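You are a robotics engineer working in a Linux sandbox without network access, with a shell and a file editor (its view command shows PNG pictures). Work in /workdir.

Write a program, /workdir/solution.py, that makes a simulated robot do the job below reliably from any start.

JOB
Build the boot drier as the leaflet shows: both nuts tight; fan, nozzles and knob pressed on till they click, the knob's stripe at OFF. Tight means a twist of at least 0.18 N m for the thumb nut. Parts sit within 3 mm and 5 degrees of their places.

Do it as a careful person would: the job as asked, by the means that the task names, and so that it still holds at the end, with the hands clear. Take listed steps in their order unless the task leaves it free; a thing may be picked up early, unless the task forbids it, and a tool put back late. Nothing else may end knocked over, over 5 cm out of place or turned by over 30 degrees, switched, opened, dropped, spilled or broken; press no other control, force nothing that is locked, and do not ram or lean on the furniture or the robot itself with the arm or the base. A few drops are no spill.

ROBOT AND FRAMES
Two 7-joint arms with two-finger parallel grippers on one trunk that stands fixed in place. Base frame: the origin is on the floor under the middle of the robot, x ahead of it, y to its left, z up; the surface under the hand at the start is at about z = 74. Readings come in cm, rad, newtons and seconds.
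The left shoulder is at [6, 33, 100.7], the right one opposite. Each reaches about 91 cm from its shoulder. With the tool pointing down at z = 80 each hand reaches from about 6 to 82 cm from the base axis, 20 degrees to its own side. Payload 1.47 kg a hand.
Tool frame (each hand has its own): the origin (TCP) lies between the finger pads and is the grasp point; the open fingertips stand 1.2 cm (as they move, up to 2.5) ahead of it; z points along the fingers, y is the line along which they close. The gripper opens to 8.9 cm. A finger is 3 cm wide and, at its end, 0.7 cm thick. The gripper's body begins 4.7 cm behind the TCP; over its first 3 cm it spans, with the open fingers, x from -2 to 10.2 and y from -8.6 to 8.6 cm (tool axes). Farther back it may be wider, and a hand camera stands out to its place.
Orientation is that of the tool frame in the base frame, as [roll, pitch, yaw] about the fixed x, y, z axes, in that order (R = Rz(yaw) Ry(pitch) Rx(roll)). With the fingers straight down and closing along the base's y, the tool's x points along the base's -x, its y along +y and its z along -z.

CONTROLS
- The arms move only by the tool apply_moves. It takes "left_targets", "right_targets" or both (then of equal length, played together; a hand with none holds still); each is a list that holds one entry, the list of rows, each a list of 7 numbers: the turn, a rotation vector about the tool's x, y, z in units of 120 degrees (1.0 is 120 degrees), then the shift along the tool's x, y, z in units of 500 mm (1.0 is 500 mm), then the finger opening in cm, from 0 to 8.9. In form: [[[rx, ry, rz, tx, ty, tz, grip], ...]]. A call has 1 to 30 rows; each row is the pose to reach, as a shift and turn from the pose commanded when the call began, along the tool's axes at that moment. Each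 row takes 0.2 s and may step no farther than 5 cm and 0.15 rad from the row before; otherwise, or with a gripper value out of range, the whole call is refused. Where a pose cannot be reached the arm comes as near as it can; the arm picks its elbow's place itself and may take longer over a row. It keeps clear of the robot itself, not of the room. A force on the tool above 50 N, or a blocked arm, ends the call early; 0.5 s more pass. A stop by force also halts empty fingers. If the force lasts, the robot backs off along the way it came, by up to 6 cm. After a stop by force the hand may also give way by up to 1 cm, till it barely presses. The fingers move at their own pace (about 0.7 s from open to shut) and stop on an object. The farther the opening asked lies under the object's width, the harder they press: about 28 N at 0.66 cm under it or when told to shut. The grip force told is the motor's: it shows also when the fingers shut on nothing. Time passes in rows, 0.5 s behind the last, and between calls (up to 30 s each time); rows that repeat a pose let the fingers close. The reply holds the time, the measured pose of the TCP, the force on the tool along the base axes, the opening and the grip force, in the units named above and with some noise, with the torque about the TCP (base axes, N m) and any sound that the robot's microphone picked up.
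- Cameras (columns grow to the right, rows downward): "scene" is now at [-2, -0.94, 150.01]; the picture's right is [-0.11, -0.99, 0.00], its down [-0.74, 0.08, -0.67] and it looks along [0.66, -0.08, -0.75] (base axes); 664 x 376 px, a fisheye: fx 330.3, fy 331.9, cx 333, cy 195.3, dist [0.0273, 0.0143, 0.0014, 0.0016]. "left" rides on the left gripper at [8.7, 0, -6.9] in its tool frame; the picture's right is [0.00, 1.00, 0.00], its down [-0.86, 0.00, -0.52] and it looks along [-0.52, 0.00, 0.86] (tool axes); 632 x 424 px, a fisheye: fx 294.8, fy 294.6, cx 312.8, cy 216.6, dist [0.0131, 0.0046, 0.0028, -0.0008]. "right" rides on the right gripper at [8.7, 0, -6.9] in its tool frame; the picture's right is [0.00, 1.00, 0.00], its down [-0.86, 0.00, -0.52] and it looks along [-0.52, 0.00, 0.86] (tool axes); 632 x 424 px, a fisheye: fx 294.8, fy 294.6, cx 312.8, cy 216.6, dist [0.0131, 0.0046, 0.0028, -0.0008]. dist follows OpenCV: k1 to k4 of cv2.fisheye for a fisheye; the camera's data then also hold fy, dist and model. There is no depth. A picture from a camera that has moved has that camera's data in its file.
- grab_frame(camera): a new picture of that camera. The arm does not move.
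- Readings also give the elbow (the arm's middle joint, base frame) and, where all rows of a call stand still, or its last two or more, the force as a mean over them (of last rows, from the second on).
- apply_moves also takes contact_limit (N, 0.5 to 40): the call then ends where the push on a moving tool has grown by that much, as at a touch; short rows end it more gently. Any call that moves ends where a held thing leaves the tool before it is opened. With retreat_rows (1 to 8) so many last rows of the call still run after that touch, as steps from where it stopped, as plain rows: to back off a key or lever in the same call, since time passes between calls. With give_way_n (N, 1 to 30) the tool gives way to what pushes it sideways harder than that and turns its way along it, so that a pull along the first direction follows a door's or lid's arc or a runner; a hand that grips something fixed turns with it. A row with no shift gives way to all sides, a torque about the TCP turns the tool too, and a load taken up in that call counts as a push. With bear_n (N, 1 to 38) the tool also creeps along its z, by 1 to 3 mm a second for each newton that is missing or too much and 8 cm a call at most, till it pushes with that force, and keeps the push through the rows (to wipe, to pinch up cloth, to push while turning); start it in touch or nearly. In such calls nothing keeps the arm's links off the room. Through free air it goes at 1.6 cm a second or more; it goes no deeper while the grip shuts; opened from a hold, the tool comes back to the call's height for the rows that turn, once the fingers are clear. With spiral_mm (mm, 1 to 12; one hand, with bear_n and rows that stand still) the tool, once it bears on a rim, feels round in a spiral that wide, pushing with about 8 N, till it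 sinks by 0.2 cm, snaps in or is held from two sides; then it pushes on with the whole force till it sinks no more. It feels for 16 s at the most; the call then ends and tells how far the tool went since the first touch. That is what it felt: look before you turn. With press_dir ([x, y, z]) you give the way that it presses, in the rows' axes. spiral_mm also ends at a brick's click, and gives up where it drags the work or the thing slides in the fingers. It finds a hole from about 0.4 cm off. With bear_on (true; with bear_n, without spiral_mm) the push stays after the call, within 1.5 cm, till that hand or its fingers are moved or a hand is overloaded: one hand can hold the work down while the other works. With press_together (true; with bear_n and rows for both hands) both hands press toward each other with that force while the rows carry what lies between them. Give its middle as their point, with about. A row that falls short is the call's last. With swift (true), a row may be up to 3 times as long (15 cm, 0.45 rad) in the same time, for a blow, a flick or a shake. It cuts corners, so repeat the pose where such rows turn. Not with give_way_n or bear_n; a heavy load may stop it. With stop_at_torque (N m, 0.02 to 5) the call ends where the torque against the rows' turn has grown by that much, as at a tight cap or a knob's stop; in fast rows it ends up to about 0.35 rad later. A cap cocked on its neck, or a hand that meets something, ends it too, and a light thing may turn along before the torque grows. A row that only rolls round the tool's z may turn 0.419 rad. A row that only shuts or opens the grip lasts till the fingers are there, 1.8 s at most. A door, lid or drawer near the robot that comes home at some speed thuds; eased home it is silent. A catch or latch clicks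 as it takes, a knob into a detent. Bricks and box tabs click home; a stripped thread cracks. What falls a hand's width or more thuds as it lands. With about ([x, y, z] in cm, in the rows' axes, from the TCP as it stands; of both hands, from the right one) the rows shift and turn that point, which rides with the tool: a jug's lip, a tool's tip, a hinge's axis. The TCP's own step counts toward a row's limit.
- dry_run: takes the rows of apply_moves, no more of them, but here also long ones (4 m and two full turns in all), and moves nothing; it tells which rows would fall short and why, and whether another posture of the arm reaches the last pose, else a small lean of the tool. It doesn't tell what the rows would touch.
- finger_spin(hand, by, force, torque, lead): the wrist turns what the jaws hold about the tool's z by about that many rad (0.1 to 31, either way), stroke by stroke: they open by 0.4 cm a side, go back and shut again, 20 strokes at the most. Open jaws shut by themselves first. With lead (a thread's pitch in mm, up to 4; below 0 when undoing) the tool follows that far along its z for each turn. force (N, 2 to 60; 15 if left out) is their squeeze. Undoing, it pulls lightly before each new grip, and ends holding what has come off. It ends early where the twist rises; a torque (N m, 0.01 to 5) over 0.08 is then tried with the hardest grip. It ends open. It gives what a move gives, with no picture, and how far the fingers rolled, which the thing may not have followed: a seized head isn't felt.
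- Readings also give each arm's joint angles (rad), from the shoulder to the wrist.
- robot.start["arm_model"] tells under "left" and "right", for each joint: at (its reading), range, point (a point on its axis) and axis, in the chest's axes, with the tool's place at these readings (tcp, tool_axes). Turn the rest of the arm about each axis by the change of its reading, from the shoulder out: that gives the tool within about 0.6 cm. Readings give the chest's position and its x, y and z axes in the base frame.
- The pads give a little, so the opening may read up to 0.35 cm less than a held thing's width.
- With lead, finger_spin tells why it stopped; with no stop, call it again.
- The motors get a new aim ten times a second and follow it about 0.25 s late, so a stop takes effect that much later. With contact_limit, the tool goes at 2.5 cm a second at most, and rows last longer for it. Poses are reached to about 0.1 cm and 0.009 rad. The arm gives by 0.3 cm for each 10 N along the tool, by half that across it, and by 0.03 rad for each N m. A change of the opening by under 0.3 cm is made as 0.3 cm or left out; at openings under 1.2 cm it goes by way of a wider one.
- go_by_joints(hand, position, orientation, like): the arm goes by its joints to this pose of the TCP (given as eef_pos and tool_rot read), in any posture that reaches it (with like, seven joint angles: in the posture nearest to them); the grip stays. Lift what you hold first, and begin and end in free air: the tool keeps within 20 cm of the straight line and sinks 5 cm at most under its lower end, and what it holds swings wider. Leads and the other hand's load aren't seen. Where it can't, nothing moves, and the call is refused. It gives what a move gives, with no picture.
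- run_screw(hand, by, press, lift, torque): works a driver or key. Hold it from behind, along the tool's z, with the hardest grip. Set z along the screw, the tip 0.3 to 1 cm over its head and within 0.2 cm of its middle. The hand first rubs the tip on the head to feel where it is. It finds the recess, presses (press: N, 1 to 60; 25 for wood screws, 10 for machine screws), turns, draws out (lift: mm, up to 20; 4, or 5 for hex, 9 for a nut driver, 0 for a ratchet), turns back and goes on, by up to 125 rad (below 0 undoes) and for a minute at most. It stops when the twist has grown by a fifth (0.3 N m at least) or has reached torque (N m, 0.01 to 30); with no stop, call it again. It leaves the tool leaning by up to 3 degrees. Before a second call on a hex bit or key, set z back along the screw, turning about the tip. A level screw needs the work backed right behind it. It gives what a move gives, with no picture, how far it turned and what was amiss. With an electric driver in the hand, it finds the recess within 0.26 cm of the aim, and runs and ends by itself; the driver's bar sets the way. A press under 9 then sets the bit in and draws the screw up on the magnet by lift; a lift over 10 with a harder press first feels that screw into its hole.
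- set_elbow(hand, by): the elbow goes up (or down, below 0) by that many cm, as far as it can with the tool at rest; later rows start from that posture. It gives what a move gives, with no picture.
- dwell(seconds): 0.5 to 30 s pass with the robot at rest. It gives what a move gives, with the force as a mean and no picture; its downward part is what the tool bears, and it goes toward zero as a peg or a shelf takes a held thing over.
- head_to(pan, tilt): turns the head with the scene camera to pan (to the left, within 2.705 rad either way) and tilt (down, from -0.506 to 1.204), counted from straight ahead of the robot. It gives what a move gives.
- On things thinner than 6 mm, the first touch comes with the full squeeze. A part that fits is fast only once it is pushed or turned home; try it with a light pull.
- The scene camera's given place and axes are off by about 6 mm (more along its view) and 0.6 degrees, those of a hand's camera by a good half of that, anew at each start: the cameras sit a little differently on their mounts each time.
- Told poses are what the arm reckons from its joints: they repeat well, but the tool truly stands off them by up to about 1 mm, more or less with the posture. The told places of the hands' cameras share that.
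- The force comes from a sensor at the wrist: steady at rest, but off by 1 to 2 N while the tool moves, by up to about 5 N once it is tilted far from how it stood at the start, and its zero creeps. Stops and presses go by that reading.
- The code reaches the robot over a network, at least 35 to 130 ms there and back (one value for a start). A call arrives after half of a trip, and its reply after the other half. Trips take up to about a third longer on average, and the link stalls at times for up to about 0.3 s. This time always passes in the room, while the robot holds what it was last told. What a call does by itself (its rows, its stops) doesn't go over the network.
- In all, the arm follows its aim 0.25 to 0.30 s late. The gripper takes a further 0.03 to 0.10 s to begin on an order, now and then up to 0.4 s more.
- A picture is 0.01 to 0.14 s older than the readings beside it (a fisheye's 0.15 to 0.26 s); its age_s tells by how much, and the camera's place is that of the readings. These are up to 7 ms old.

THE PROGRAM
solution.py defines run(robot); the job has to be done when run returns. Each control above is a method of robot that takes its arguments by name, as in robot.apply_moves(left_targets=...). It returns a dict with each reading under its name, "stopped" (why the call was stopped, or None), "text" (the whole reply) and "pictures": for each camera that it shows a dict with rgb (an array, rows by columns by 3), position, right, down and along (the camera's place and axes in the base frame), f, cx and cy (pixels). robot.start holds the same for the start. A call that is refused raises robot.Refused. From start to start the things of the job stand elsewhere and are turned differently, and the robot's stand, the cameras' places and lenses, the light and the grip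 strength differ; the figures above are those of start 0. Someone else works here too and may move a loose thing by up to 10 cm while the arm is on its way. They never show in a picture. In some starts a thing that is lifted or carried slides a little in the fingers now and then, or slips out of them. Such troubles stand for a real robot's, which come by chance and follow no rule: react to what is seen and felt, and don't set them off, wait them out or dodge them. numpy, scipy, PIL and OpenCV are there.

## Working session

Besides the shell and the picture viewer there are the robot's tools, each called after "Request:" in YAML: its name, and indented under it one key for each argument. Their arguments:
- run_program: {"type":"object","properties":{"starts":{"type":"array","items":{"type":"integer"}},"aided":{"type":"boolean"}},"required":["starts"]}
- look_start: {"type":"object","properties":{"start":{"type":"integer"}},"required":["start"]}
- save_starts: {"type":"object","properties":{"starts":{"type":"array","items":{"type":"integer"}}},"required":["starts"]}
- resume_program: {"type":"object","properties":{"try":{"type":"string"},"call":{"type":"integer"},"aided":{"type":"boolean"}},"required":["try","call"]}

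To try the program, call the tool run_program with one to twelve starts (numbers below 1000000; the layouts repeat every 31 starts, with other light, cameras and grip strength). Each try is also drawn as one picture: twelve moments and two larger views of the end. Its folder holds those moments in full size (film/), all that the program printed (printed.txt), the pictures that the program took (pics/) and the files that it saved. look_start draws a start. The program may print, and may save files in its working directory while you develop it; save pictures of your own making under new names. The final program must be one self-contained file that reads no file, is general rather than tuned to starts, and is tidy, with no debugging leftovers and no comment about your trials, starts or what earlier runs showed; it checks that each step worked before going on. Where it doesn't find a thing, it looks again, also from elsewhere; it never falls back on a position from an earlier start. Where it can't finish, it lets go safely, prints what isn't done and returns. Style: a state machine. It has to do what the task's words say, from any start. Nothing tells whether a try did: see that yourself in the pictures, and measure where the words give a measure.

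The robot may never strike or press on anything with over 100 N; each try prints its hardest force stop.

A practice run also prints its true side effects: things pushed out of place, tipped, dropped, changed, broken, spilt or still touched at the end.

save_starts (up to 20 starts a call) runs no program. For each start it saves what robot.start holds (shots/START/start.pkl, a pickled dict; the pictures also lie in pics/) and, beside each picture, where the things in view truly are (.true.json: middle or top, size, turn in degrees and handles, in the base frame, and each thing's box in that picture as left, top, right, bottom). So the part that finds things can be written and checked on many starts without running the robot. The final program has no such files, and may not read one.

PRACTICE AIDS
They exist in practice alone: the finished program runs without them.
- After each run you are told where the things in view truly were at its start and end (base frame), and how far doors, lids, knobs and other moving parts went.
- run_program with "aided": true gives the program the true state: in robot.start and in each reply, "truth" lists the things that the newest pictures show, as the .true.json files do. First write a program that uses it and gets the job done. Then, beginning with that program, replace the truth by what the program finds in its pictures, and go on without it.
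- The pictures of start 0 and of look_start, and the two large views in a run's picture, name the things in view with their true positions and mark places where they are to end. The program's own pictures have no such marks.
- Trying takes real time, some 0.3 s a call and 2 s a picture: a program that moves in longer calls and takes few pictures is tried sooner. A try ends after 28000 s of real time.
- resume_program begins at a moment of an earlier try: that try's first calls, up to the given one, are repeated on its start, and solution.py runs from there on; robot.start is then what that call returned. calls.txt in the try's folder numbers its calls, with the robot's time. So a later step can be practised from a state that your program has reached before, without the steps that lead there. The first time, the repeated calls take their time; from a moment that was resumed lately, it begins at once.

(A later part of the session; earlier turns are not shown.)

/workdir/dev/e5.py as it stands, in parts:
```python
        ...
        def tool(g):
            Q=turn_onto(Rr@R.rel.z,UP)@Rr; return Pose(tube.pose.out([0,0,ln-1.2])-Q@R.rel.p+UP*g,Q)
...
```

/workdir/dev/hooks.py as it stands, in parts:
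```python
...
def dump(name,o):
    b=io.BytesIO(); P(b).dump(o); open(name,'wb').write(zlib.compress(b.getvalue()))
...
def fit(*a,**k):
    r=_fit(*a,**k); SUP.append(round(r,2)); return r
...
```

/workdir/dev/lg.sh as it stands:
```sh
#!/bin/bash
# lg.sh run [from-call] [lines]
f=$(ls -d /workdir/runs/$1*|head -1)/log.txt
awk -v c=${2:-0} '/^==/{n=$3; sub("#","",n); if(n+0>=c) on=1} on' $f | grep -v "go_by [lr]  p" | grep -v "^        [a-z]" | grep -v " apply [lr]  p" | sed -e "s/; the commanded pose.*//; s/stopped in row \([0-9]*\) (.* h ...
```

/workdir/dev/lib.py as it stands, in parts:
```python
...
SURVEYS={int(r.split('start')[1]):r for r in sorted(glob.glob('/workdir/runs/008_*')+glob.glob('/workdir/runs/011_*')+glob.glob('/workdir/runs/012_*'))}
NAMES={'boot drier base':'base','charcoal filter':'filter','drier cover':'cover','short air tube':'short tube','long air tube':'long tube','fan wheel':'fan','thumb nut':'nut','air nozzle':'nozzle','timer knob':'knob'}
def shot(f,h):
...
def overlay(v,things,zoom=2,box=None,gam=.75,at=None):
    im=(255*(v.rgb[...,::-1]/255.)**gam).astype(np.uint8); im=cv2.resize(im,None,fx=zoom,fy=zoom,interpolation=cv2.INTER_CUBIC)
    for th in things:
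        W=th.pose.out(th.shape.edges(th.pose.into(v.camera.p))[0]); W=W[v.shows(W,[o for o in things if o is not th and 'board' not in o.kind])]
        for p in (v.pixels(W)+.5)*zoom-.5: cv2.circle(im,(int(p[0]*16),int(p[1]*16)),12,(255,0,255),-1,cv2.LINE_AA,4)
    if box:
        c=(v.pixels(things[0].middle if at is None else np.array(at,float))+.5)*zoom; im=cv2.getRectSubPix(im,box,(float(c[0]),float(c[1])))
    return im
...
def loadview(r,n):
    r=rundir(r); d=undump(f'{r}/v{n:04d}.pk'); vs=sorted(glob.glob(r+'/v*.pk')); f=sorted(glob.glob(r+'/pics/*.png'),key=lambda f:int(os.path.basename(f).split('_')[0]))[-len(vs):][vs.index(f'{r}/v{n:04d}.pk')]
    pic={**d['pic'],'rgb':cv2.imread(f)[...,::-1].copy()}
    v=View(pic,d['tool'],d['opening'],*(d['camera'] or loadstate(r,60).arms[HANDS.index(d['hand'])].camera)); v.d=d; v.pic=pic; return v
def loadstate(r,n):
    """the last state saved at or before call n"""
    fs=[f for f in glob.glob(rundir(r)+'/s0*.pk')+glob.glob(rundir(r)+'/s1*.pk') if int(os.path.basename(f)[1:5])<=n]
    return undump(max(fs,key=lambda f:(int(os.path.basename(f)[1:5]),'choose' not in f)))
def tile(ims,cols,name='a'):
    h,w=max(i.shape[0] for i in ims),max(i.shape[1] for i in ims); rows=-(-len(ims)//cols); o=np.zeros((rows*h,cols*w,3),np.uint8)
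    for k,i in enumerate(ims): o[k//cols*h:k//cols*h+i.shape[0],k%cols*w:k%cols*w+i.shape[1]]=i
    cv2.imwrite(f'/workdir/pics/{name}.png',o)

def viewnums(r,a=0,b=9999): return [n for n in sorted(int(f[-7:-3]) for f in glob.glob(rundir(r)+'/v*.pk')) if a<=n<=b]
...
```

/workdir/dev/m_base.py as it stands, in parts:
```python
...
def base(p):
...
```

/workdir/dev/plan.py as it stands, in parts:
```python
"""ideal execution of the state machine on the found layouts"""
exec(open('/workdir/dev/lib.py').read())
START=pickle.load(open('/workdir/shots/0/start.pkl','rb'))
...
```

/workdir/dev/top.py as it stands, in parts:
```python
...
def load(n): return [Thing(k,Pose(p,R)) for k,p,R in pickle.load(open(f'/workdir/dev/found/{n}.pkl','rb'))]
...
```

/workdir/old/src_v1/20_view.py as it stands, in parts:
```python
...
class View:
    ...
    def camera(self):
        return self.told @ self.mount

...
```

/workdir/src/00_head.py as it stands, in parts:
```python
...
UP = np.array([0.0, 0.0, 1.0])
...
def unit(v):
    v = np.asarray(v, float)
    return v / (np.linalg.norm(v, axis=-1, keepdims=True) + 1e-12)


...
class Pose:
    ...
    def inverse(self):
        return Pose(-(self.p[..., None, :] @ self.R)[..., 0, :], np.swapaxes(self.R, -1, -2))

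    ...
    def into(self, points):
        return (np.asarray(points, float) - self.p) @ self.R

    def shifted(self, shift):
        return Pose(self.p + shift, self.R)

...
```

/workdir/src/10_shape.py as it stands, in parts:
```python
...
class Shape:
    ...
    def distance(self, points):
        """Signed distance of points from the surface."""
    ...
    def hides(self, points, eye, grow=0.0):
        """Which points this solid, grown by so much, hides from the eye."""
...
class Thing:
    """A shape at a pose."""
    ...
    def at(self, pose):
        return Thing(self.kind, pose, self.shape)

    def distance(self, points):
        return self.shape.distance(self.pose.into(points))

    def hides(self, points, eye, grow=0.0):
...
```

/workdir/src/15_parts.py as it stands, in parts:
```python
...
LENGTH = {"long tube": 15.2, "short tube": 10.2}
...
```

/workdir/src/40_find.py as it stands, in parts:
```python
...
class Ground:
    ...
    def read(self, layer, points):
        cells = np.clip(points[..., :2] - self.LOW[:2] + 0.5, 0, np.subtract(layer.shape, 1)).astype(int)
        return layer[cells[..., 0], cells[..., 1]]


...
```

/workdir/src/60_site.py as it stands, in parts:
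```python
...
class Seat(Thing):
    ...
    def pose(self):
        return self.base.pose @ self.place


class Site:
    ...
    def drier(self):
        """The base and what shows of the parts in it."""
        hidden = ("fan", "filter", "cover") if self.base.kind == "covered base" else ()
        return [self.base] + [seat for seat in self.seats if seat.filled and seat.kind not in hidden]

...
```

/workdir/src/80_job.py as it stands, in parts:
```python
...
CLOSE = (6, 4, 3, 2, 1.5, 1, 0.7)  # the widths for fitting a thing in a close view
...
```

```bash
cd /workdir && python3 - <<'E'
import pickle,numpy as np
info,res=pickle.load(open('/tmp/res.pk','rb'))
for k,i in enumerate(info):
    b,w=np.array(res['base'][k]),np.array(res['wide'][k])
    if max(np.hypot(*b),np.hypot(*w))>.19: print(i[:4],'noz ex %.2f'%i[4],'base',b.round(2),'wide',w.round(2))
E
dev/lg.sh 019_start6 445 22 | grep -v height | cut -c1-170;  dev/lg.sh 019_start28 455 22 | grep -v height | cut -c1-170
```

```text
('016_start12', 389, '0/90', 'long tube') noz ex 0.06 base [-0.21  0.09] wide [-0.1  -0.01]
('016_start17', 403, '0/90', 'long tube') noz ex -0.10 base [ 0.23 -0.03] wide [ 0.   -0.03]
('016_start17', 420, '30/60', 'long tube') noz ex -0.07 base [0.02 0.2 ] wide [0.02 0.2 ]
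('016_start5', 365, '0/90', 'long tube') noz ex 0.05 base [-0.18  0.08] wide [-0.13  0.03]
('018_start19', 372, '0/0', 'long tube') noz ex 0.05 base [ 0.24 -0.05] wide [ 0.   -0.01]
('018_start19', 390, '0/0', 'short tube') noz ex 0.11 base [ 0.2 -0.1] wide [ 0.05 -0.11]
('018_start19', 431, '21/75', 'short tube') noz ex -0.11 base [-0.12  0.23] wide [0.01 0.15]
('018_start20', 556, '30/60', 'long tube') noz ex 0.01 base [ 0.11 -0.16] wide [ 0.09 -0.1 ]
('018_start29', 347, '15/75', 'short tube') noz ex -0.06 base [0.23 0.09] wide [0.12 0.05]
('018_start29', 364, '15/75', 'short tube') noz ex -0.02 base [ 0.13 -0.16] wide [ 0.08 -0.02]
('018_start29', 402, '45/45', 'long tube') noz ex -0.10 base [0.01 0.19] wide [0.03 0.05]
('018_start7', 380, '0/90', 'short tube') noz ex -0.04 base [ 0.02 -0.2 ] wide [ 0.05 -0.04]
('019_start11', 347, '0/0', 'short tube') noz ex 0.13 base [-0.03 -0.24] wide [ 0.19 -0.12]
('019_start11', 435, '0/0', 'long tube') noz ex 0.06 base [ 0.12 -0.23] wide [ 0.   -0.15]
('019_start11', 453, '15/75', 'short tube') noz ex -0.04 base [ 0.01 -0.25] wide [ 0.05 -0.14]
('019_start11', 463, '15/75', 'short tube') noz ex -0.37 base [ 0.18 -0.37] wide [ 0.34 -0.12]
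('019_start14', 426, '15/90', 'short tube') noz ex -0.16 base [0.03 0.04] wide [ 0.25 -0.03]
('019_start15', 539, '15/15', 'short tube') noz ex 0.02 base [ 0.14 -0.04] wide [ 0.19 -0.06]
('019_start15', 559, '15/15', 'short tube') noz ex -0.06 base [ 0.31 -0.09] wide [ 0.27 -0.07]
('019_start15', 578, '15/75', 'short tube') noz ex -0.15 base [-0.19 -0.41] wide [-0.05 -0.11]
('019_start15', 598, '0/90', 'long tube') noz ex -0.02 base [0.42 0.24] wide [0.01 0.09]
('019_start16', 454, '15/75', 'long tube') noz ex -0.15 base [0.03 0.2 ] wide [0.05 0.1 ]
('019_start16', 472, '0/90', 'short tube') noz ex -0.10 base [0.17 0.05] wide [0.23 0.04]
('019_start16', 482, '0/90', 'short tube') noz ex -0.14 base [0.28 0.06] wide [0.31 0.04]
('019_start16', 492, '0/90', 'short tube') noz ex -0.18 base [0.31 0.  ] wide [ 0.34 -0.  ]
('019_start16', 591, '45/45', 'short tube') noz ex -0.10 base [0.19 0.1 ] wide [0.13 0.06]
('019_start28', 472, '0/0', 'long tube') noz ex 0.01 base [-0.05 -0.  ] wide [-0.39  0.01]
('019_start6', 463, '15/75', 'long tube') noz ex -0.01 base [-0.33 -0.06] wide [-0.42 -0.2 ]
('019_start6', 473, '15/75', 'long tube') noz ex 0.03 base [-0.46 -0.01] wide [-0.49 -0.08]
('019_start6', 483, '15/75', 'long tube') noz ex 0.07 base [-0.52 -0.11] wide [-0.51 -0.18]
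('019_start8', 470, '15/75', 'short tube') noz ex -0.09 base [-0.47 -0.12] wide [-0.09 -0.08]
('019_start8', 491, '0/90', 'long tube') noz ex 0.02 base [0.1  0.18] wide [0.02 0.04]
== insert #445 1173s
 #446 1175s apply r {cl3} p[56.62 8.24 94.15] F[-0.3 -0.7 1.2] w3.51 TOUCH7
 #447 1178s apply r {'bear_n': 25, 'spiral_mm': 3.5} p[56.68 8.29 93.11] F[-0.9 -0.7 1.9] w3.51 {'went': [0.08, 0.03, -0.83], 'heard': 'snap'} it sank and bears again, or
== release #447 1178s
== verify #449 1181s
 confirm [0.3s] True sup [0.58, 0.58] moved [-0.01 0.03 -0. ] covered base [58.31 3.25 78.25] tilt 0.0 yaw -89.6 | err [0.02 0.05] T 0 yaw -89.0
 build_in [2.6s] nozzle right tool tilt 15/75 from [ 49.28 -52.6 75.8 ] to [65.05 -1.7 94.05] SEAT width 3.6 open 4.8 holdcost 0.4 hold p [1.67 0. 3.25]
== pick #450 1181s
 confirm [0.1s] True sup [0.55, 0.55] moved [ 0.02 -0.01 -0.01] nozzle [ 50.99 -50.91 75.8 ] tilt 89.9 yaw -133.8 | err [0.09 0.09 0.1 ] T 90 yaw -45.0
 #454 1192s apply r {cl6} p[ 51.64 -50.31 77.47] F[-0.1 -0.5 0.2] w4.81 
 #456 1196s apply r {cl15} p[ 51.57 -50.34 80.46] F[-0.6 -0.3 0.2] w3.48 
== carry #456 1196s
 #459 1201s apply r {cl8} p[ 65.15 -3.34 101.09] F[-0.4 -0.6 -0.1] w3.48 
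 refit_load [1.0s] sup 0.56 best 0.63 shift [ 0.01 0.01 -0.01] turn [ 0. -0. 0.01] nozzle [ 65.12 -1.69 100.23] tilt 0.3 yaw -89.4 | err [0.02 0.01 0.13] T 1 yaw -76.0
 confirm [0.2s] True sup [0.52, 0.52] moved [-0.08 0.02 0. ] covered base [58.23 3.27 78.25] tilt 0.0 yaw -89.0 | err [-0.07 0.07] T 0 yaw -89.0
 refit_seat [0.2s] sup [0.52, 0.52, 0.62] goal [65.01 -1.71 94.05] moved [-0.04 -0.01 0.01]
 #461 1204s apply r {cl6} p[65.07 -3.34 99.44] F[-0.1 -0.4 -0.2] w3.48 
 refit_load [1.0s] sup 0.59 best 0.66 shift [ 0. 0. -0.] turn [0. 0.02 0.01] nozzle [65.02 -1.69 98.58] tilt 0.3 yaw -88.9 | err [0.02 0.01 0.08] T 1 yaw -75.0
 confirm [0.2s] True sup [0.55, 0.55] moved [-0. 0.2 -0. ] covered base [58.23 3.46 78.25] tilt 0.0 yaw -88.6 | err [-0.07 0.26] T 0 yaw -89.0
== release #455 1230s
== verify #457 1232s
 confirm [0.2s] True sup [0.45, 0.45] moved [ 0. 0.02 -0.01] covered base [60.44 4.99 78.24] tilt 0.0 yaw 91.0 | err [ 0.04 -0.01] T 0 yaw 91.0
 build_in [3.5s] nozzle right tool tilt 0/0 from [ 45.97 -12.87 74.9 ] to [53.82 -0.12 94.04] SEAT width 3.6 open 4.8 holdcost 0.0 hold p [-0. 0. 4.02]
== pick #458 1232s
 confirm [0.1s] True sup [0.65, 0.65] moved [ 0.09 -0.1 -0. ] nozzle [ 46.05 -12.97 77.3 ] tilt 0.0 yaw -171.2 | err [ 0.05 0.03 -0. ] T 0 yaw -90.0
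 #463 1247s apply r {cl6} p[ 46.03 -12.99 78.95] F[ 0.2 -0.5 0.1] w4.81 
 #465 1250s apply r {cl15} p[ 46.07 -12.96 81.92] F[-0.1 -0.3 0.1] w3.57 
== carry #465 1250s
 #468 1256s apply r {cl8} p[ 53.89 -0.18 101.87] F[ 0.1 -0.7 0.3] w3.57 
 refit_load [0.9s] sup 0.63 best 0.64 shift [-0.06 0.01 0.02] turn [-0.02 -0.16 -0. ] nozzle [ 53.86 -0.19 100.2 ] tilt 0.1 yaw -134.1 | err [-0.04 0.11 -0.1 ] T 0 yaw -5
 confirm [0.2s] True sup [0.47, 0.47] moved [-0.17 0.09 -0.02] covered base [60.26 5.08 78.23] tilt 0.0 yaw 91.1 | err [-0.14 0.08] T 0 yaw 91.0
 refit_seat [0.2s] sup [0.47, 0.47, 0.5] goal [53.75 -0.03 94.03] moved [-0.07 0.09 -0.01]
 #470 1259s apply r {cl6} p[ 53.75 0.01 100.22] F[-0.1 -0.7 0.1] w3.57 
 refit_load [0.8s] sup 0.64 best 0.65 shift [-0.01 0. 0.01] turn [-0.03 -0.06 -0. ] nozzle [53.72 -0.01 98.54] tilt 0.1 yaw -134.1 | err [-0.08 0.09 -0.06] T 0 yaw -53.0
 confirm [0.2s] True sup [0.45, 0.45] moved [ 0.01 0.01 -0.02] covered base [60.27 5.1 78.23] tilt 0.0 yaw 91.1 | err [-0.13 0.1 ] T 0 yaw 91.0
 refit_seat [0.3s] sup [0.45, 0.45, 0.42] goal [53.45 -0.29 94.03] moved [-0.3 -0.26 0. ]
 #472 1262s apply r {cl6} p[53.51 -0.29 99.65] F[ 0. -0.6 -0.2] w3.57 
== insert #472 1262s
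 #473 1263s apply r {cl3} p[53.53 -0.26 99.33] F[ 0.1 -0.7 0.7] w3.57 TOUCH5
```

```bash
cd /workdir && cat > /tmp/a.py <<'E'
exec(open('/workdir/dev/lib.py').read())
class Group:
    def __init__(s,things,frame,middle): s.things=[t.at(frame.inverse()@t.pose) for t in things]; s.middle=middle
    def edges(s,eye):
        out=[]
        for t in s.things:
            p,a,o,c=t.shape.edges(t.pose.into(eye)); p=t.pose.out(p); k=np.ones(len(p),bool)
            for u in s.things:
                if u is not t: k[k]=~u.hides(p[k],eye,0.05)
            out.append((p[k],a[k]@t.pose.R.T,o[k]@t.pose.R.T,c[k]))
        return list(map(np.concatenate,zip(*out)))
res=collections.defaultdict(list); info=[]
for r,n,vn,l in pickle.load(open('/tmp/noz.pk','rb')):
    job=loadstate(r,n); v=loadview(r,vn); held=job.arm.load.at(v.tool@job.arm.load.pose); site=job.site
    T=v.d['truth']; tn=min([t for t in T if t['name']=='air nozzle'],key=lambda t:np.linalg.norm(t['centre']-held.middle))
    tube=min([s for s in site.seats if s.kind in LENGTH],key=lambda s:s.distance(job.goal.p))
    tt=min([t for t in T if 'air tube' in t['name']]or[tn],key=lambda t:np.linalg.norm((t['centre']-tube.pose.p)[:2]))
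    if np.linalg.norm((tt['centre']-tube.pose.p)[:2])>1 or tt is tn: continue
    e1=(held.middle-tn['centre'])
    y=unit(v.tool.R[:,1]*(1-UP)); x=np.cross(y,UP); x*=np.sign(x@(v.camera.p-held.middle))
    def note(name,p): d=(p-tt['centre']-e1); res[name].append((d@x,d@y))
    top=tube.pose.out((0,0,LENGTH[tube.kind]-1)); note('base',top); info.append((r,n,l.split()[4],tube.kind,e1@x))
    others=[held]+site.things(tube,job.arm.part)
    S=[]
    for dx in (0,-.25,.25):
        s=tube.at(tube.pose.shifted(dx*x)); S.append((fit([v],s,[.15,.15,.01,.002,.002,.001],others,CLOSE[2:]),s))
    for pen in (0,.05,.2):
        s=max(S,key=lambda a:a[0]-pen*np.linalg.norm(a[1].pose.p-tube.pose.p))[1]; note(f'multi{pen}',s.pose.out((0,0,LENGTH[tube.kind]-1)))
    s=tube.at(tube.pose); fit([v],s,[.15,.15,.01,.002,.002,.001],others,CLOSE[1:]); note('wide',s.pose.out((0,0,LENGTH[tube.kind]-1)))
    for nm,things in (('all',site.drier()),('tubes',site.drier()[1:])):
        for tl in (.002,.006):
            g=Thing('drier',site.base.pose,Group(things,site.base.pose,site.base.pose.into(top)))
            fit([v],g,[.2,.2,.02,tl,tl,.01],[held]+site.loose[:0],CLOSE[1:]); note(f'{nm}{tl}',g.middle)
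            s=tube.at(g.pose@tube.place); fit([v],s,[.1,.1,.01,.002,.002,.001],others,CLOSE[3:]); note(f'{nm}{tl}+t',s.pose.out((0,0,LENGTH[tube.kind]-1)))
print(len(info))
for k,a in res.items():
    a=np.array(a); d=np.hypot(*a.T); print(f'{k:12s} mean {a.mean(0)} sd {a.std(0)} >.15: {(d>.15).sum()} >.22: {(d>.22).sum()} max {d.max():.2f}')
pickle.dump((info,dict(res)),open('/tmp/res.pk','wb'))
E
time python3 /tmp/a.py
```

```text
95
base         mean [ 0.01 -0.04] sd [0.15 0.11] >.15: 40 >.22: 19 max 0.53
multi0       mean [-0.01 -0.03] sd [0.15 0.07] >.15: 19 >.22: 13 max 0.57
multi0.05    mean [-0.   -0.03] sd [0.15 0.07] >.15: 18 >.22: 12 max 0.57
multi0.2     mean [ 0.   -0.03] sd [0.13 0.07] >.15: 15 >.22: 8 max 0.57
wide         mean [ 0.   -0.03] sd [0.13 0.07] >.15: 15 >.22: 11 max 0.54
all0.002     mean [-0.   -0.02] sd [0.08 0.06] >.15: 13 >.22: 1 max 0.32
all0.002+t   mean [ 0.01 -0.02] sd [0.08 0.06] >.15: 9 >.22: 4 max 0.36
all0.006     mean [-0.   -0.02] sd [0.08 0.06] >.15: 13 >.22: 1 max 0.29
all0.006+t   mean [ 0.01 -0.02] sd [0.08 0.06] >.15: 9 >.22: 4 max 0.34
tubes0.002   mean [-0.01 -0.02] sd [0.08 0.06] >.15: 13 >.22: 1 max 0.31
tubes0.002+t mean [ 0.01 -0.02] sd [0.08 0.06] >.15: 9 >.22: 4 max 0.36
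tubes0.006   mean [-0.01 -0.02] sd [0.08 0.06] >.15: 12 >.22: 1 max 0.29
tubes0.006+t mean [ 0.01 -0.02] sd [0.08 0.06] >.15: 9 >.22: 4 max 0.34
real	0m55.323s
user	0m54.550s
sys	0m0.736s
```

```bash
cd /workdir && dev/lg.sh 019_start6 45 14 | cut -c1-180; echo; dev/lg.sh 019_start13 140 14 | cut -c1-180; echo; dev/lg.sh 019_start14 182 14 | cut -c1-180; echo;  dev/lg.sh 019_start15 193 14 | cut -c1-180; for s in 6 13 14 15; do grep -A12 "fingers missed" runs/019_start$s/log.txt | head -0; done
```

```text
== pick #49 108s
 confirm [0.0s] True sup [0.7, 0.7] moved [0. 0. 0.] fan [50.07 20.97 76.6 ] tilt 0.0 yaw 123.0 | err [ 0.07 -0.03 0. ] T 0 yaw 173.0
 #53 116s apply l {cl6} p[50.06 21. 79.38] F[-0.4 0.2 0.6] w2.96 
!! SNAG the fingers missed the fan
== recover #54 117s
 #56 120s apply l {cl10} p[50.05 20.98 82.43] F[-0.2 0. 0.5] w1.2 
== survey #56 120s
 take_stock [41.1s] True
 slide [0.1s] NONE
== inspect #83 148s
 find_again [0.8s] True moved [-0.04 -0.1 0. ] fan [55.44 21.75 76.6 ] tilt 0.0 yaw -25.7 | err [ 0.14 -0.15 0. ] T 0 yaw 165.0
 build_in [0.4s] fan left tool tilt 0/0 from [55.44 21.75 74.9 ] to [61.05 3.36 75.8 ] SEAT width 1.78 open 3.0 holdcost 0.0 hold p [-0. 0. 4.5]
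== pick #88 186s
 confirm [0.1s] True sup [0.73, 0.73] moved [-0.02 0.12 0. ] fan [55.42 21.87 76.6 ] tilt 0.0 yaw -130.7 | err [ 0.12 -0.03 0. ] T 0 yaw 165.0

== inspect #143 288s
 find_again [1.6s] True moved [ 0.01 -0.28 -0. ] nut [ 47.18 -53.06 74.75] tilt 0.0 yaw 167.9 | err [ 0.08 -0.06 0.05] T 0 yaw 55.0
 build_in [4.1s] nut right tool tilt 0/0 from [ 47.18 -53.06 74. ] to [ 57.86 -16.9 80.74] SEAT width 2.54 open 3.7 holdcost 0.0 hold p [-0. 0. 3.04]
== pick #147 297s
 confirm [0.0s] True sup [0.63, 0.63] moved [-0.02 0.01 0. ] nut [ 47.16 -53.05 74.75] tilt 0.1 yaw -162.1 | err [ 0.06 -0.05 0.05] T 0 yaw 55.0
 #151 310s apply r {cl6} p[ 47.16 -53.05 77.07] F[-0.1 0. 0.2] w3.72 
!! SNAG the fingers missed the nut
== recover #152 311s
 #154 314s apply r {cl10} p[ 47.14 -53.04 80.07] F[ 0.4 -0.1 0.1] w1.2 
== survey #154 314s
 take_stock [23.4s] True
 slide [0.1s] NONE
== inspect #183 349s
 #185 378s apply r {cl8} p[ 48.55 -44.52 85.46] F[-0.1 0.2 0.2] w8.88 

== pick #186 637s
 confirm [0.1s] True sup [0.62, 0.62] moved [ 0.04 -0.03 -0. ] knob [ 39.58 -43.52 75. ] tilt 0.1 yaw -89.8 | err [0.08 0.08 0. ] T 0 yaw -92.0
 #190 646s apply r {cl6} p[ 39.55 -43.52 77.36] F[ 0.2 0.2 -0.3] w3.87 
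!! SNAG the fingers missed the knob
== recover #191 648s
 #193 650s apply r {cl10} p[ 39.51 -43.48 80.42] F[ 0.1 -0.3 -0.5] w1.2 
== survey #193 650s
 take_stock [24.2s] True
== inspect #222 686s
 find_again [1.9s] True moved [-0.06 -0.05 0. ] knob [ 35.3 -46.6 75.01] tilt 0.0 yaw -83.6 | err [-0.1 0.1 0.01] T 0 yaw -85.0
 build_in [0.4s] knob right tool tilt 0/0 from [ 35.3 -46.6 74. ] to [45.73 -3.93 77.95] SEAT width 2.68 open 3.9 holdcost 0.0 hold p [-0. 0. 3.38]
== pick #226 715s
 confirm [0.0s] True sup [0.62, 0.62] moved [ 0.06 -0.02 -0. ] knob [ 35.36 -46.62 75. ] tilt 0.2 yaw -82.8 | err [-0.04 0.08 0. ] T 0 yaw -85.0
 #230 724s apply r {cl6} p[ 35.38 -46.61 77.37] F[ 0.1 -0.3 -0.4] w3.87 

== inspect #195 393s
 find_again [1.7s] True moved [-0.35 -0.08 -0. ] nut [ 76.77 -37.95 74.75] tilt 0.0 yaw -90.4 | err [0.07 0.15 0.05] T 0 yaw -28.0
 build_in [2.8s] nut right tool tilt 0/0 from [ 69.82 -36.72 74. ] to [53.22 12.3 80.74] SEAT width 2.54 open 3.7 holdcost 0.0 hold p [-0. 0. 3.04]
== pick #199 401s
 confirm [0.0s] True sup [0.59, 0.59] moved [0. 0.02 0. ] nut [ 69.82 -36.71 74.75] tilt 0.4 yaw 161.3 | err [0.02 0.19 0.05] T 0 yaw 42.0
 #203 412s apply r {cl6} p[ 69.85 -36.73 77.02] F[ 0. 0.2 -1. ] w3.72 
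!! SNAG the fingers missed the nut
== recover #204 413s
 #206 416s apply r {cl10} p[ 69.81 -36.7 80.06] F[ 0. 0.3 -1.1] w1.2 
== survey #206 416s
 take_stock [19.4s] True
 slide [0.1s] NONE
== inspect #235 451s
 find_again [1.2s] True moved [-0.25 -0.12 0. ] nut [ 76.79 -37.99 74.75] tilt 0.0 yaw -25.7 | err [0.09 0.11 0.05] T 0 yaw -28.0
```

```bash
cd /workdir && dev/lg.sh 019_start8 135 22 | cut -c1-200; echo; dev/lg.sh 019_start18 122 18 | cut -c1-200; echo; dev/lg.sh 019_start18 205 40 | grep -v "refit_seat\|confirm\|height"| cut -c1-200
```

```text
== insert #137 269s
 #138 270s apply l {cl7} p[53.43 -4.32 84.02] F[-0.7 -0.4 0.3] w1.41 TOUCH6
 height [0.0s] 4.51
 height [0.0s] 4.51
 #139 287s apply l {'bear_n': 8, 'spiral_mm': 3.5} p[52.46 -3.98 83.08] F[ 0. -2.3 6.6] w1.41 {'went': [-1.0, 0.34, -0.92]} 
 height [0.0s] 3.54
 height [0.0s] 3.54
 #141 305s apply l {'bear_n': 8, 'spiral_mm': 3.5} p[52.74 -3.8 82.73] F[0.2 1.5 6.3] w1.41 {'went': [0.29, 0.1, -0.34]} 
 height [0.0s] 3.21
 height [0.0s] 3.21
 #143 322s apply l {'bear_n': 8, 'spiral_mm': 3.5} p[52.8 -3.66 82.32] F[-0.8 0.4 7.3] w1.41 {'went': [0.11, 0.17, -0.43]} 
 height [0.0s] 2.80
 height [0.0s] 2.80
 #145 340s apply l {'bear_n': 8, 'spiral_mm': 3.5} p[52.82 -3.64 81.91] F[3.6 1.1 7.2] w1.41 {'went': [0.06, -0.01, -0.44]} 
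 height [0.0s] 2.40
 height [0.0s] 2.40
 #147 358s apply l {'bear_n': 8, 'spiral_mm': 3.5} p[52.96 -3.47 81.57] F[-6.4 1.5 7.1] w1.41 {'went': [0.23, 0.17, -0.41]} 
 height [0.0s] 2.03
 height [0.0s] 2.03
 #149 366s apply l {'bear_n': 8, 'spiral_mm': 3.5} p[52.61 -2.71 81.6 ] F[-2. -0.4 7. ] w1.41 {'went': [-0.34, 0.79, 0.04]} 
 height [0.0s] 2.04
 height [0.0s] 2.04

== carry #124 265s
 refit_load [0.7s] sup 0.24 best 0.74 shift [ 0.04 -0.01 -0.22] turn [-0.08 6.43 0.06] filter [ 58.69 -13.73 84.45] tilt 6.6 yaw -90.6 | err [ 0.09 0.07 -0.05] T 174 yaw 90.0
 confirm [0.2s] True sup [0.71, 0.71] moved [-0.04 -0.04 -0.02] base [56.42 -7.53 77.78] tilt 0.1 yaw -90.8 | err [0.01 0.07] T 0 yaw -91.0
 refit_seat [0.2s] sup [0.71, 0.71] goal [ 58.82 -13.77 74.87] moved [-0.05 -0.04 -0.02]
 #127 269s apply l {cl6} p[ 57.76 -13.73 84.99] F[0.3 0.1 0.2] w1.4 
 refit_load [0.9s] sup 0.74 best 0.78 shift [ 0. -0. -0.] turn [-0.05 0.03 0.07] filter [ 58.8 -13.77 82.57] tilt 0.1 yaw -91.0 | err [ 0.1 0.03 -0.03] T 180 yaw 89.0
 confirm [0.3s] True sup [0.64, 0.64] moved [0.02 0.02 0. ] base [56.44 -7.51 77.8 ] tilt 0.1 yaw -90.8 | err [0.03 0.09] T 0 yaw -91.0
 refit_seat [0.3s] sup [0.64, 0.64] goal [ 58.84 -13.75 74.89] moved [0.02 0.02 0.02]
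 #129 271s apply l {cl6} p[ 57.78 -13.75 84.48] F[0.2 0.3 0.1] w1.4 
== insert #129 271s
 #130 273s apply l {cl7} p[ 57.85 -13.74 84.16] F[0.4 0.3 0. ] w1.4 TOUCH6
 height [0.0s] 4.61
 height [0.0s] 4.61
 #131 283s apply l {'bear_n': 8, 'spiral_mm': 3.5} p[ 57.89 -13.64 82.78] F[0.1 0.4 1.8] w1.4 {'went': [0.01, 0.14, -1.3]} it sank and bears again, or is held from two sides
 height [0.0s] 3.14
 height [0.0s] 3.14
 #132 288s apply l {'bear_n': 8, 'spiral_mm': 3.5} p[ 58.31 -13.74 81.88] F[ 0.3 -0.1 0.8] w1.4 {'went': [0.33, -0.06, -0.84]} it sank and bears again, or is held from two sides
 height [0.0s] 2.23

== carry #205 446s
 #208 452s apply l {cl8} p[ 55.53 -13.71 87.44] F[-0.1 -0.1 -0.1] w1.4 
 refit_load [0.7s] sup 0.52 best 0.52 shift [-0.04 -0.01 0.05] turn [-0.02 -0.04 0.14] filter [ 58.87 -13.78 84.28] tilt 0.3 yaw 89.1 | err [ 0.07 0.02 -0.02] T 180 yaw -91.0
 #210 454s apply l {cl6} p[ 55.62 -13.72 85.76] F[-0.1 0. -0.2] w1.4 
 refit_load [0.6s] sup 0.52 best 0.52 shift [-0. -0. 0.02] turn [-0.02 -0.12 0.06] filter [ 58.99 -13.79 82.61] tilt 0.1 yaw 89.1 | err [ 0.09 0.01 -0.09] T 180 yaw -91.0
 #212 456s apply l {cl6} p[ 55.63 -13.74 85.16] F[-0.1 -0.1 -0.2] w1.4 
== insert #212 456s
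 #213 459s apply l {cl7} p[ 55.63 -13.79 84.17] F[ 0. -0.1 0.3] w1.4 TOUCH11
 #214 467s apply l {'bear_n': 8, 'spiral_mm': 3.5} p[ 55.57 -13.77 81.15] F[-0.2 0. 0.9] w1.4 {'went': [-0.08, 0.08, -2.94]} it sank and bears again, or is held from two sides
 #215 484s apply l {'bear_n': 8, 'spiral_mm': 3.5} p[ 55.64 -13.9 81.15] F[ 2.4 -0.8 7.3] w1.4 {'went': [0.05, -0.11, 0.02]} 
 #217 489s apply l {cl15} p[ 55.37 -13.84 86.82] F[-0.1 0. -0.3] w1.4 
 #218 490s apply l {cl15} p[ 55.68 -13.73 87.54] F[ 0. 0. -0.4] w1.4 
== carry #218 490s
 refit_load [0.9s] sup 0.12 best 0.56 shift [ 0.57 0. -1.1 ] turn [ 0. 11.29 0.03] filter [ 59.58 -13.94 85.41] tilt 11.6 yaw 88.8 | err [ 0.48 -0.04 0.11] T 167 yaw -91.0
 #221 494s apply l {cl6} p[ 55.11 -13.96 85.32] F[ 0. -0.3 -0.7] w1.4 
 refit_load [0.7s] sup 0.54 best 0.54 shift [-0.03 0. -0.01] turn [-0. -0.14 0.01] filter [ 58.54 -14.11 82.57] tilt 0.1 yaw 87.7 | err [ 0.44 -0.01 -0.03] T 178 yaw -92.0
 #223 496s apply l {cl6} p[ 55.05 -13.91 84.79] F[ 0.4 -0.1 1.7] w1.4 
== insert #223 496s
 #224 498s apply l {cl7} p[ 55.01 -13.87 84.78] F[-0.2 0.2 1. ] w1.4 TOUCH5
 #225 515s apply l {'bear_n': 8, 'spiral_mm': 3.5} p[ 55.16 -13.9 84.72] F[-0.6 1.6 8.1] w1.4 {'went': [0.1, 0.03, -0.03]} ['left hand out of reach, approached as far as the arm can: row 2 (row 2: the
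 #227 518s apply l {cl15} p[ 54.98 -13.96 86.64] F[-0.1 0.1 -0.5] w1.4 
 #228 519s apply l {cl15} p[ 54.98 -13.96 86.64] F[-0.2 0.1 -0.7] w1.4 ['left hand out of reach, approached as far as the arm can: row 1 (row 1: the arm is stretched; short by 0.5 cm and 0.017 rad)']
```

```bash
cd /workdir && awk '/^==/{n=$3; sub("#","",n); if(n+0>=258) on=1; if(n+0>=275) exit} on' runs/019_start28/log.txt | cut -c1-330; grep -c REFUSED runs/019_*/log.txt
```

```text
== carry #263 821s cpu 167 wall 2611
      #264 823s apply r  p[ 46.48 -37.96  86.25] F[ 0.4 -0.6 -0.2] w2.73   
      #265 826s go_by r  p[62.98  8.81 92.73] F[ 0.1 -0.8 -0.2] w2.73   
      #266 831s apply r {'contact_limit': 8} p[67.53 12.05 84.78] F[ 0.4 -0.7  0. ] w2.73   
    refit_load [0.8s] sup 0.56 best 0.58 shift [ 0.01 -0.01  0.04] turn [-21.33  -0.14  81.18] knob [68.03 12.15 82.48] tilt 0.2 yaw 7.1 | err [-0.07  0.05 -0.02] true tilt 1 yaw 90.0
    confirm [0.2s] True sup [0.56, 0.56] moved [-0.08  0.04 -0.02] covered base [60.31  5.03 78.23] tilt 0.0 yaw 91.0 | err [-0.09  0.03] true tilt 0 yaw 91.0
    refit_seat [0.2s] sup [0.56, 0.56] goal [67.89 12.16 77.92] moved [-0.1   0.05  0.02]
      #268 835s apply r {'contact_limit': 6} p[67.82 11.63 83.35] F[ 0.3 -0.7  0. ] w2.73   ['right hand out of reach, approached as far as the arm can: row 11 (row 11: the arm is stretched; short by 0.2 cm and 0.07 rad)']
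      #269 836s apply r {'contact_limit': 6} p[67.7  11.51 83.29] F[ 0.4 -0.7 -0.2] w2.73   ['right hand out of reach, approached as far as the arm can: row 1 (row 1: the arm is stretched; short by 0.2 cm and 0.07 rad)']
!! SNAG the right arm fell short
== recover #269 836s cpu 169 wall 2661
      #270 838s apply r {'contact_limit': 15} p[67.41 11.37 85.45] F[ 0.1 -0.7 -0.1] w2.73   
    put_down [2.4s] knob right tool tilt 15/15 from [ 51.09 -38.16  74.  ] to [ 64. -41.  74.] spot tilt 0 width 2.68 open 3.9 holdcost 0.0 hold p [-0.09  0.53  3.31]
== carry #270 838s cpu 171 wall 2668
      #271 842s apply r  p[67.09 11.34 87.63] F[ 0.2 -0.7 -0.2] w2.73   
      #272 844s apply r  p[67.38 11.3  87.43] F[ 0.1 -0.5 -0.3] w2.73   
      #273 846s go_by r  p[ 63.63 -41.17  99.63] F[ 0.2 -0.6 -0.2] w2.73   
      #274 856s apply r {'contact_limit': 8} p[ 63.67 -41.31  80.59] F[ 0.3 -0.7  0.2] w2.73   
    refit_load [0.7s] sup 0.46 best 0.82 shift [-0.03 -0.    0.07] turn [ 21.     0.23 -80.15] knob [ 64.09 -41.01  78.22] tilt 0.3 yaw 113.7 | err [-0.01  0.09 -0.08] true tilt 1 yaw 113.0
      #276 860s apply r {'contact_limit': 6} p[ 63.71 -40.63  78.18] F[ 0.3 -0.8  0.1] w2.73   
runs/019_start10/log.txt:0
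runs/019_start11/log.txt:2
runs/019_start13/log.txt:0
runs/019_start14/log.txt:0
runs/019_start15/log.txt:1
runs/019_start16/log.txt:1
runs/019_start18/log.txt:2
runs/019_start28/log.txt:3
runs/019_start3/log.txt:1
runs/019_start4/log.txt:1
runs/019_start6/log.txt:4
runs/019_start8/log.txt:1
```

```bash
cd /workdir && cat > /tmp/a.py <<'E'
exec(open('/workdir/dev/lib.py').read())
ims=[]
for r,n in (('019_start28',267),('019_start28',275)):
    job=loadstate(r,n); v=loadview(r,n); held=v.d['load'].at(v.tool@v.d['load'].pose)
    ims+= [overlay(v,[],4,(640,640),at=held.middle), overlay(v,[held],4,(640,640),at=held.middle)]
tile(ims,4)
E
python3 /tmp/a.py; ls pics | head -50; ls notes* *.md 2>/dev/null; grep -h REFUSED runs/019_*/log.txt | sed 's/.*} //' | cut -c1-200 | sed 's/[0-9.]\+/N/g' | sort | uniq -c
```

```text
a.png
b.png
m0.png
m1.png
t.png
t2.png
     16 it found no way there; nothing moved
```

View /workdir/pics/a.png

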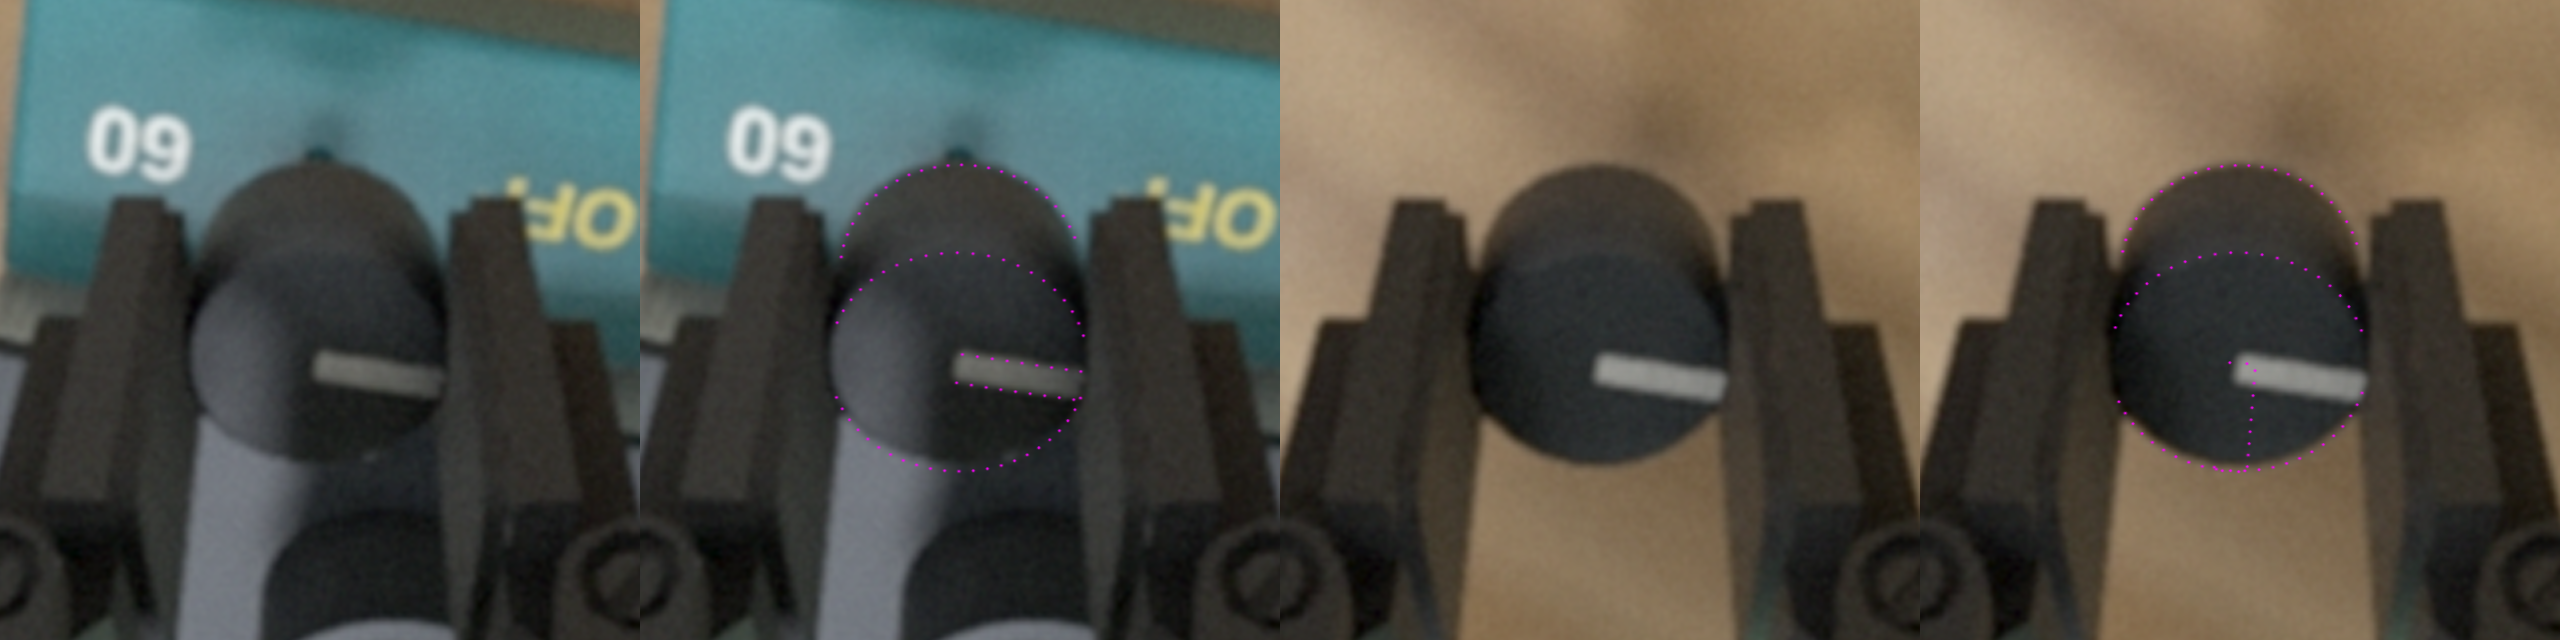

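```bash
cd /workdir; cat > /tmp/a.py <<'E'
exec(open('/workdir/dev/lib.py').read())
v=loadview('019_start13',443)
im=cv2.resize(v.rgb[:160,:320,::-1],None,fx=4,fy=4,interpolation=cv2.INTER_CUBIC); cv2.imwrite('pics/a.png',im)
E
ls runs | head -30 | tr '\n' ' '; ls shots | head -40 | tr '\n' ' '
```

```text
003_start0 004_start0 005_start11 006_start11 007_start11 008_start31 008_start32 008_start33 008_start34 009_start11 010_start11 011_start35 011_start36 011_start37 011_start38 011_start39 011_start40 011_start41 011_start42 011_start43 011_start44 011_start45 011_start46 012_start47 012_start49 012_start50 012_start51 012_start53 012_start55 012_start56 0 1 10 11 12 13 14 15 16 17 18 19 2 20 21 22 23 24 25 26 27 28 29 3 30 4 5 6 7 8 9 
```

```bash
cd /workdir && cat > /tmp/a.py <<'E'
exec(open('/workdir/dev/lib.py').read())
best=None
ims=[]
for r,ns in (('019_start13',(448,)),('019_start4',viewnums('019_start4',0,20))):
  for n in ns:
    v=loadview(r,n); 
    if v.d['hand']=='left' and v.tool.p[0]>55: ims.append(cv2.resize(v.rgb[:200,:,::-1],None,fx=2.5,fy=2.5,interpolation=cv2.INTER_CUBIC))
tile(ims[:3],1)
E
python3 /tmp/a.py; ls runs/003_start0 runs/003_start0/pics | head -30;  ls runs/004_start0/pics | head
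```

```text
runs/003_start0:
a0.pkl
a0.png
a1.pkl
a1.png
a2.pkl
a2.png
a3.pkl
a3.png
a4.pkl
a4.png
a5.pkl
a5.png
a6.pkl
a6.png
calls.txt
film
film.png
pics
printed.txt
solution.py

runs/003_start0/pics:
000_left.json
000_left.png
000_right.json
000_right.png
000_scene.json
000_scene.png
002_left.json
000_left.json
000_left.png
000_right.json
000_right.png
000_scene.json
000_scene.png
004_left.json
004_left.png
006_left.json
006_left.png
```

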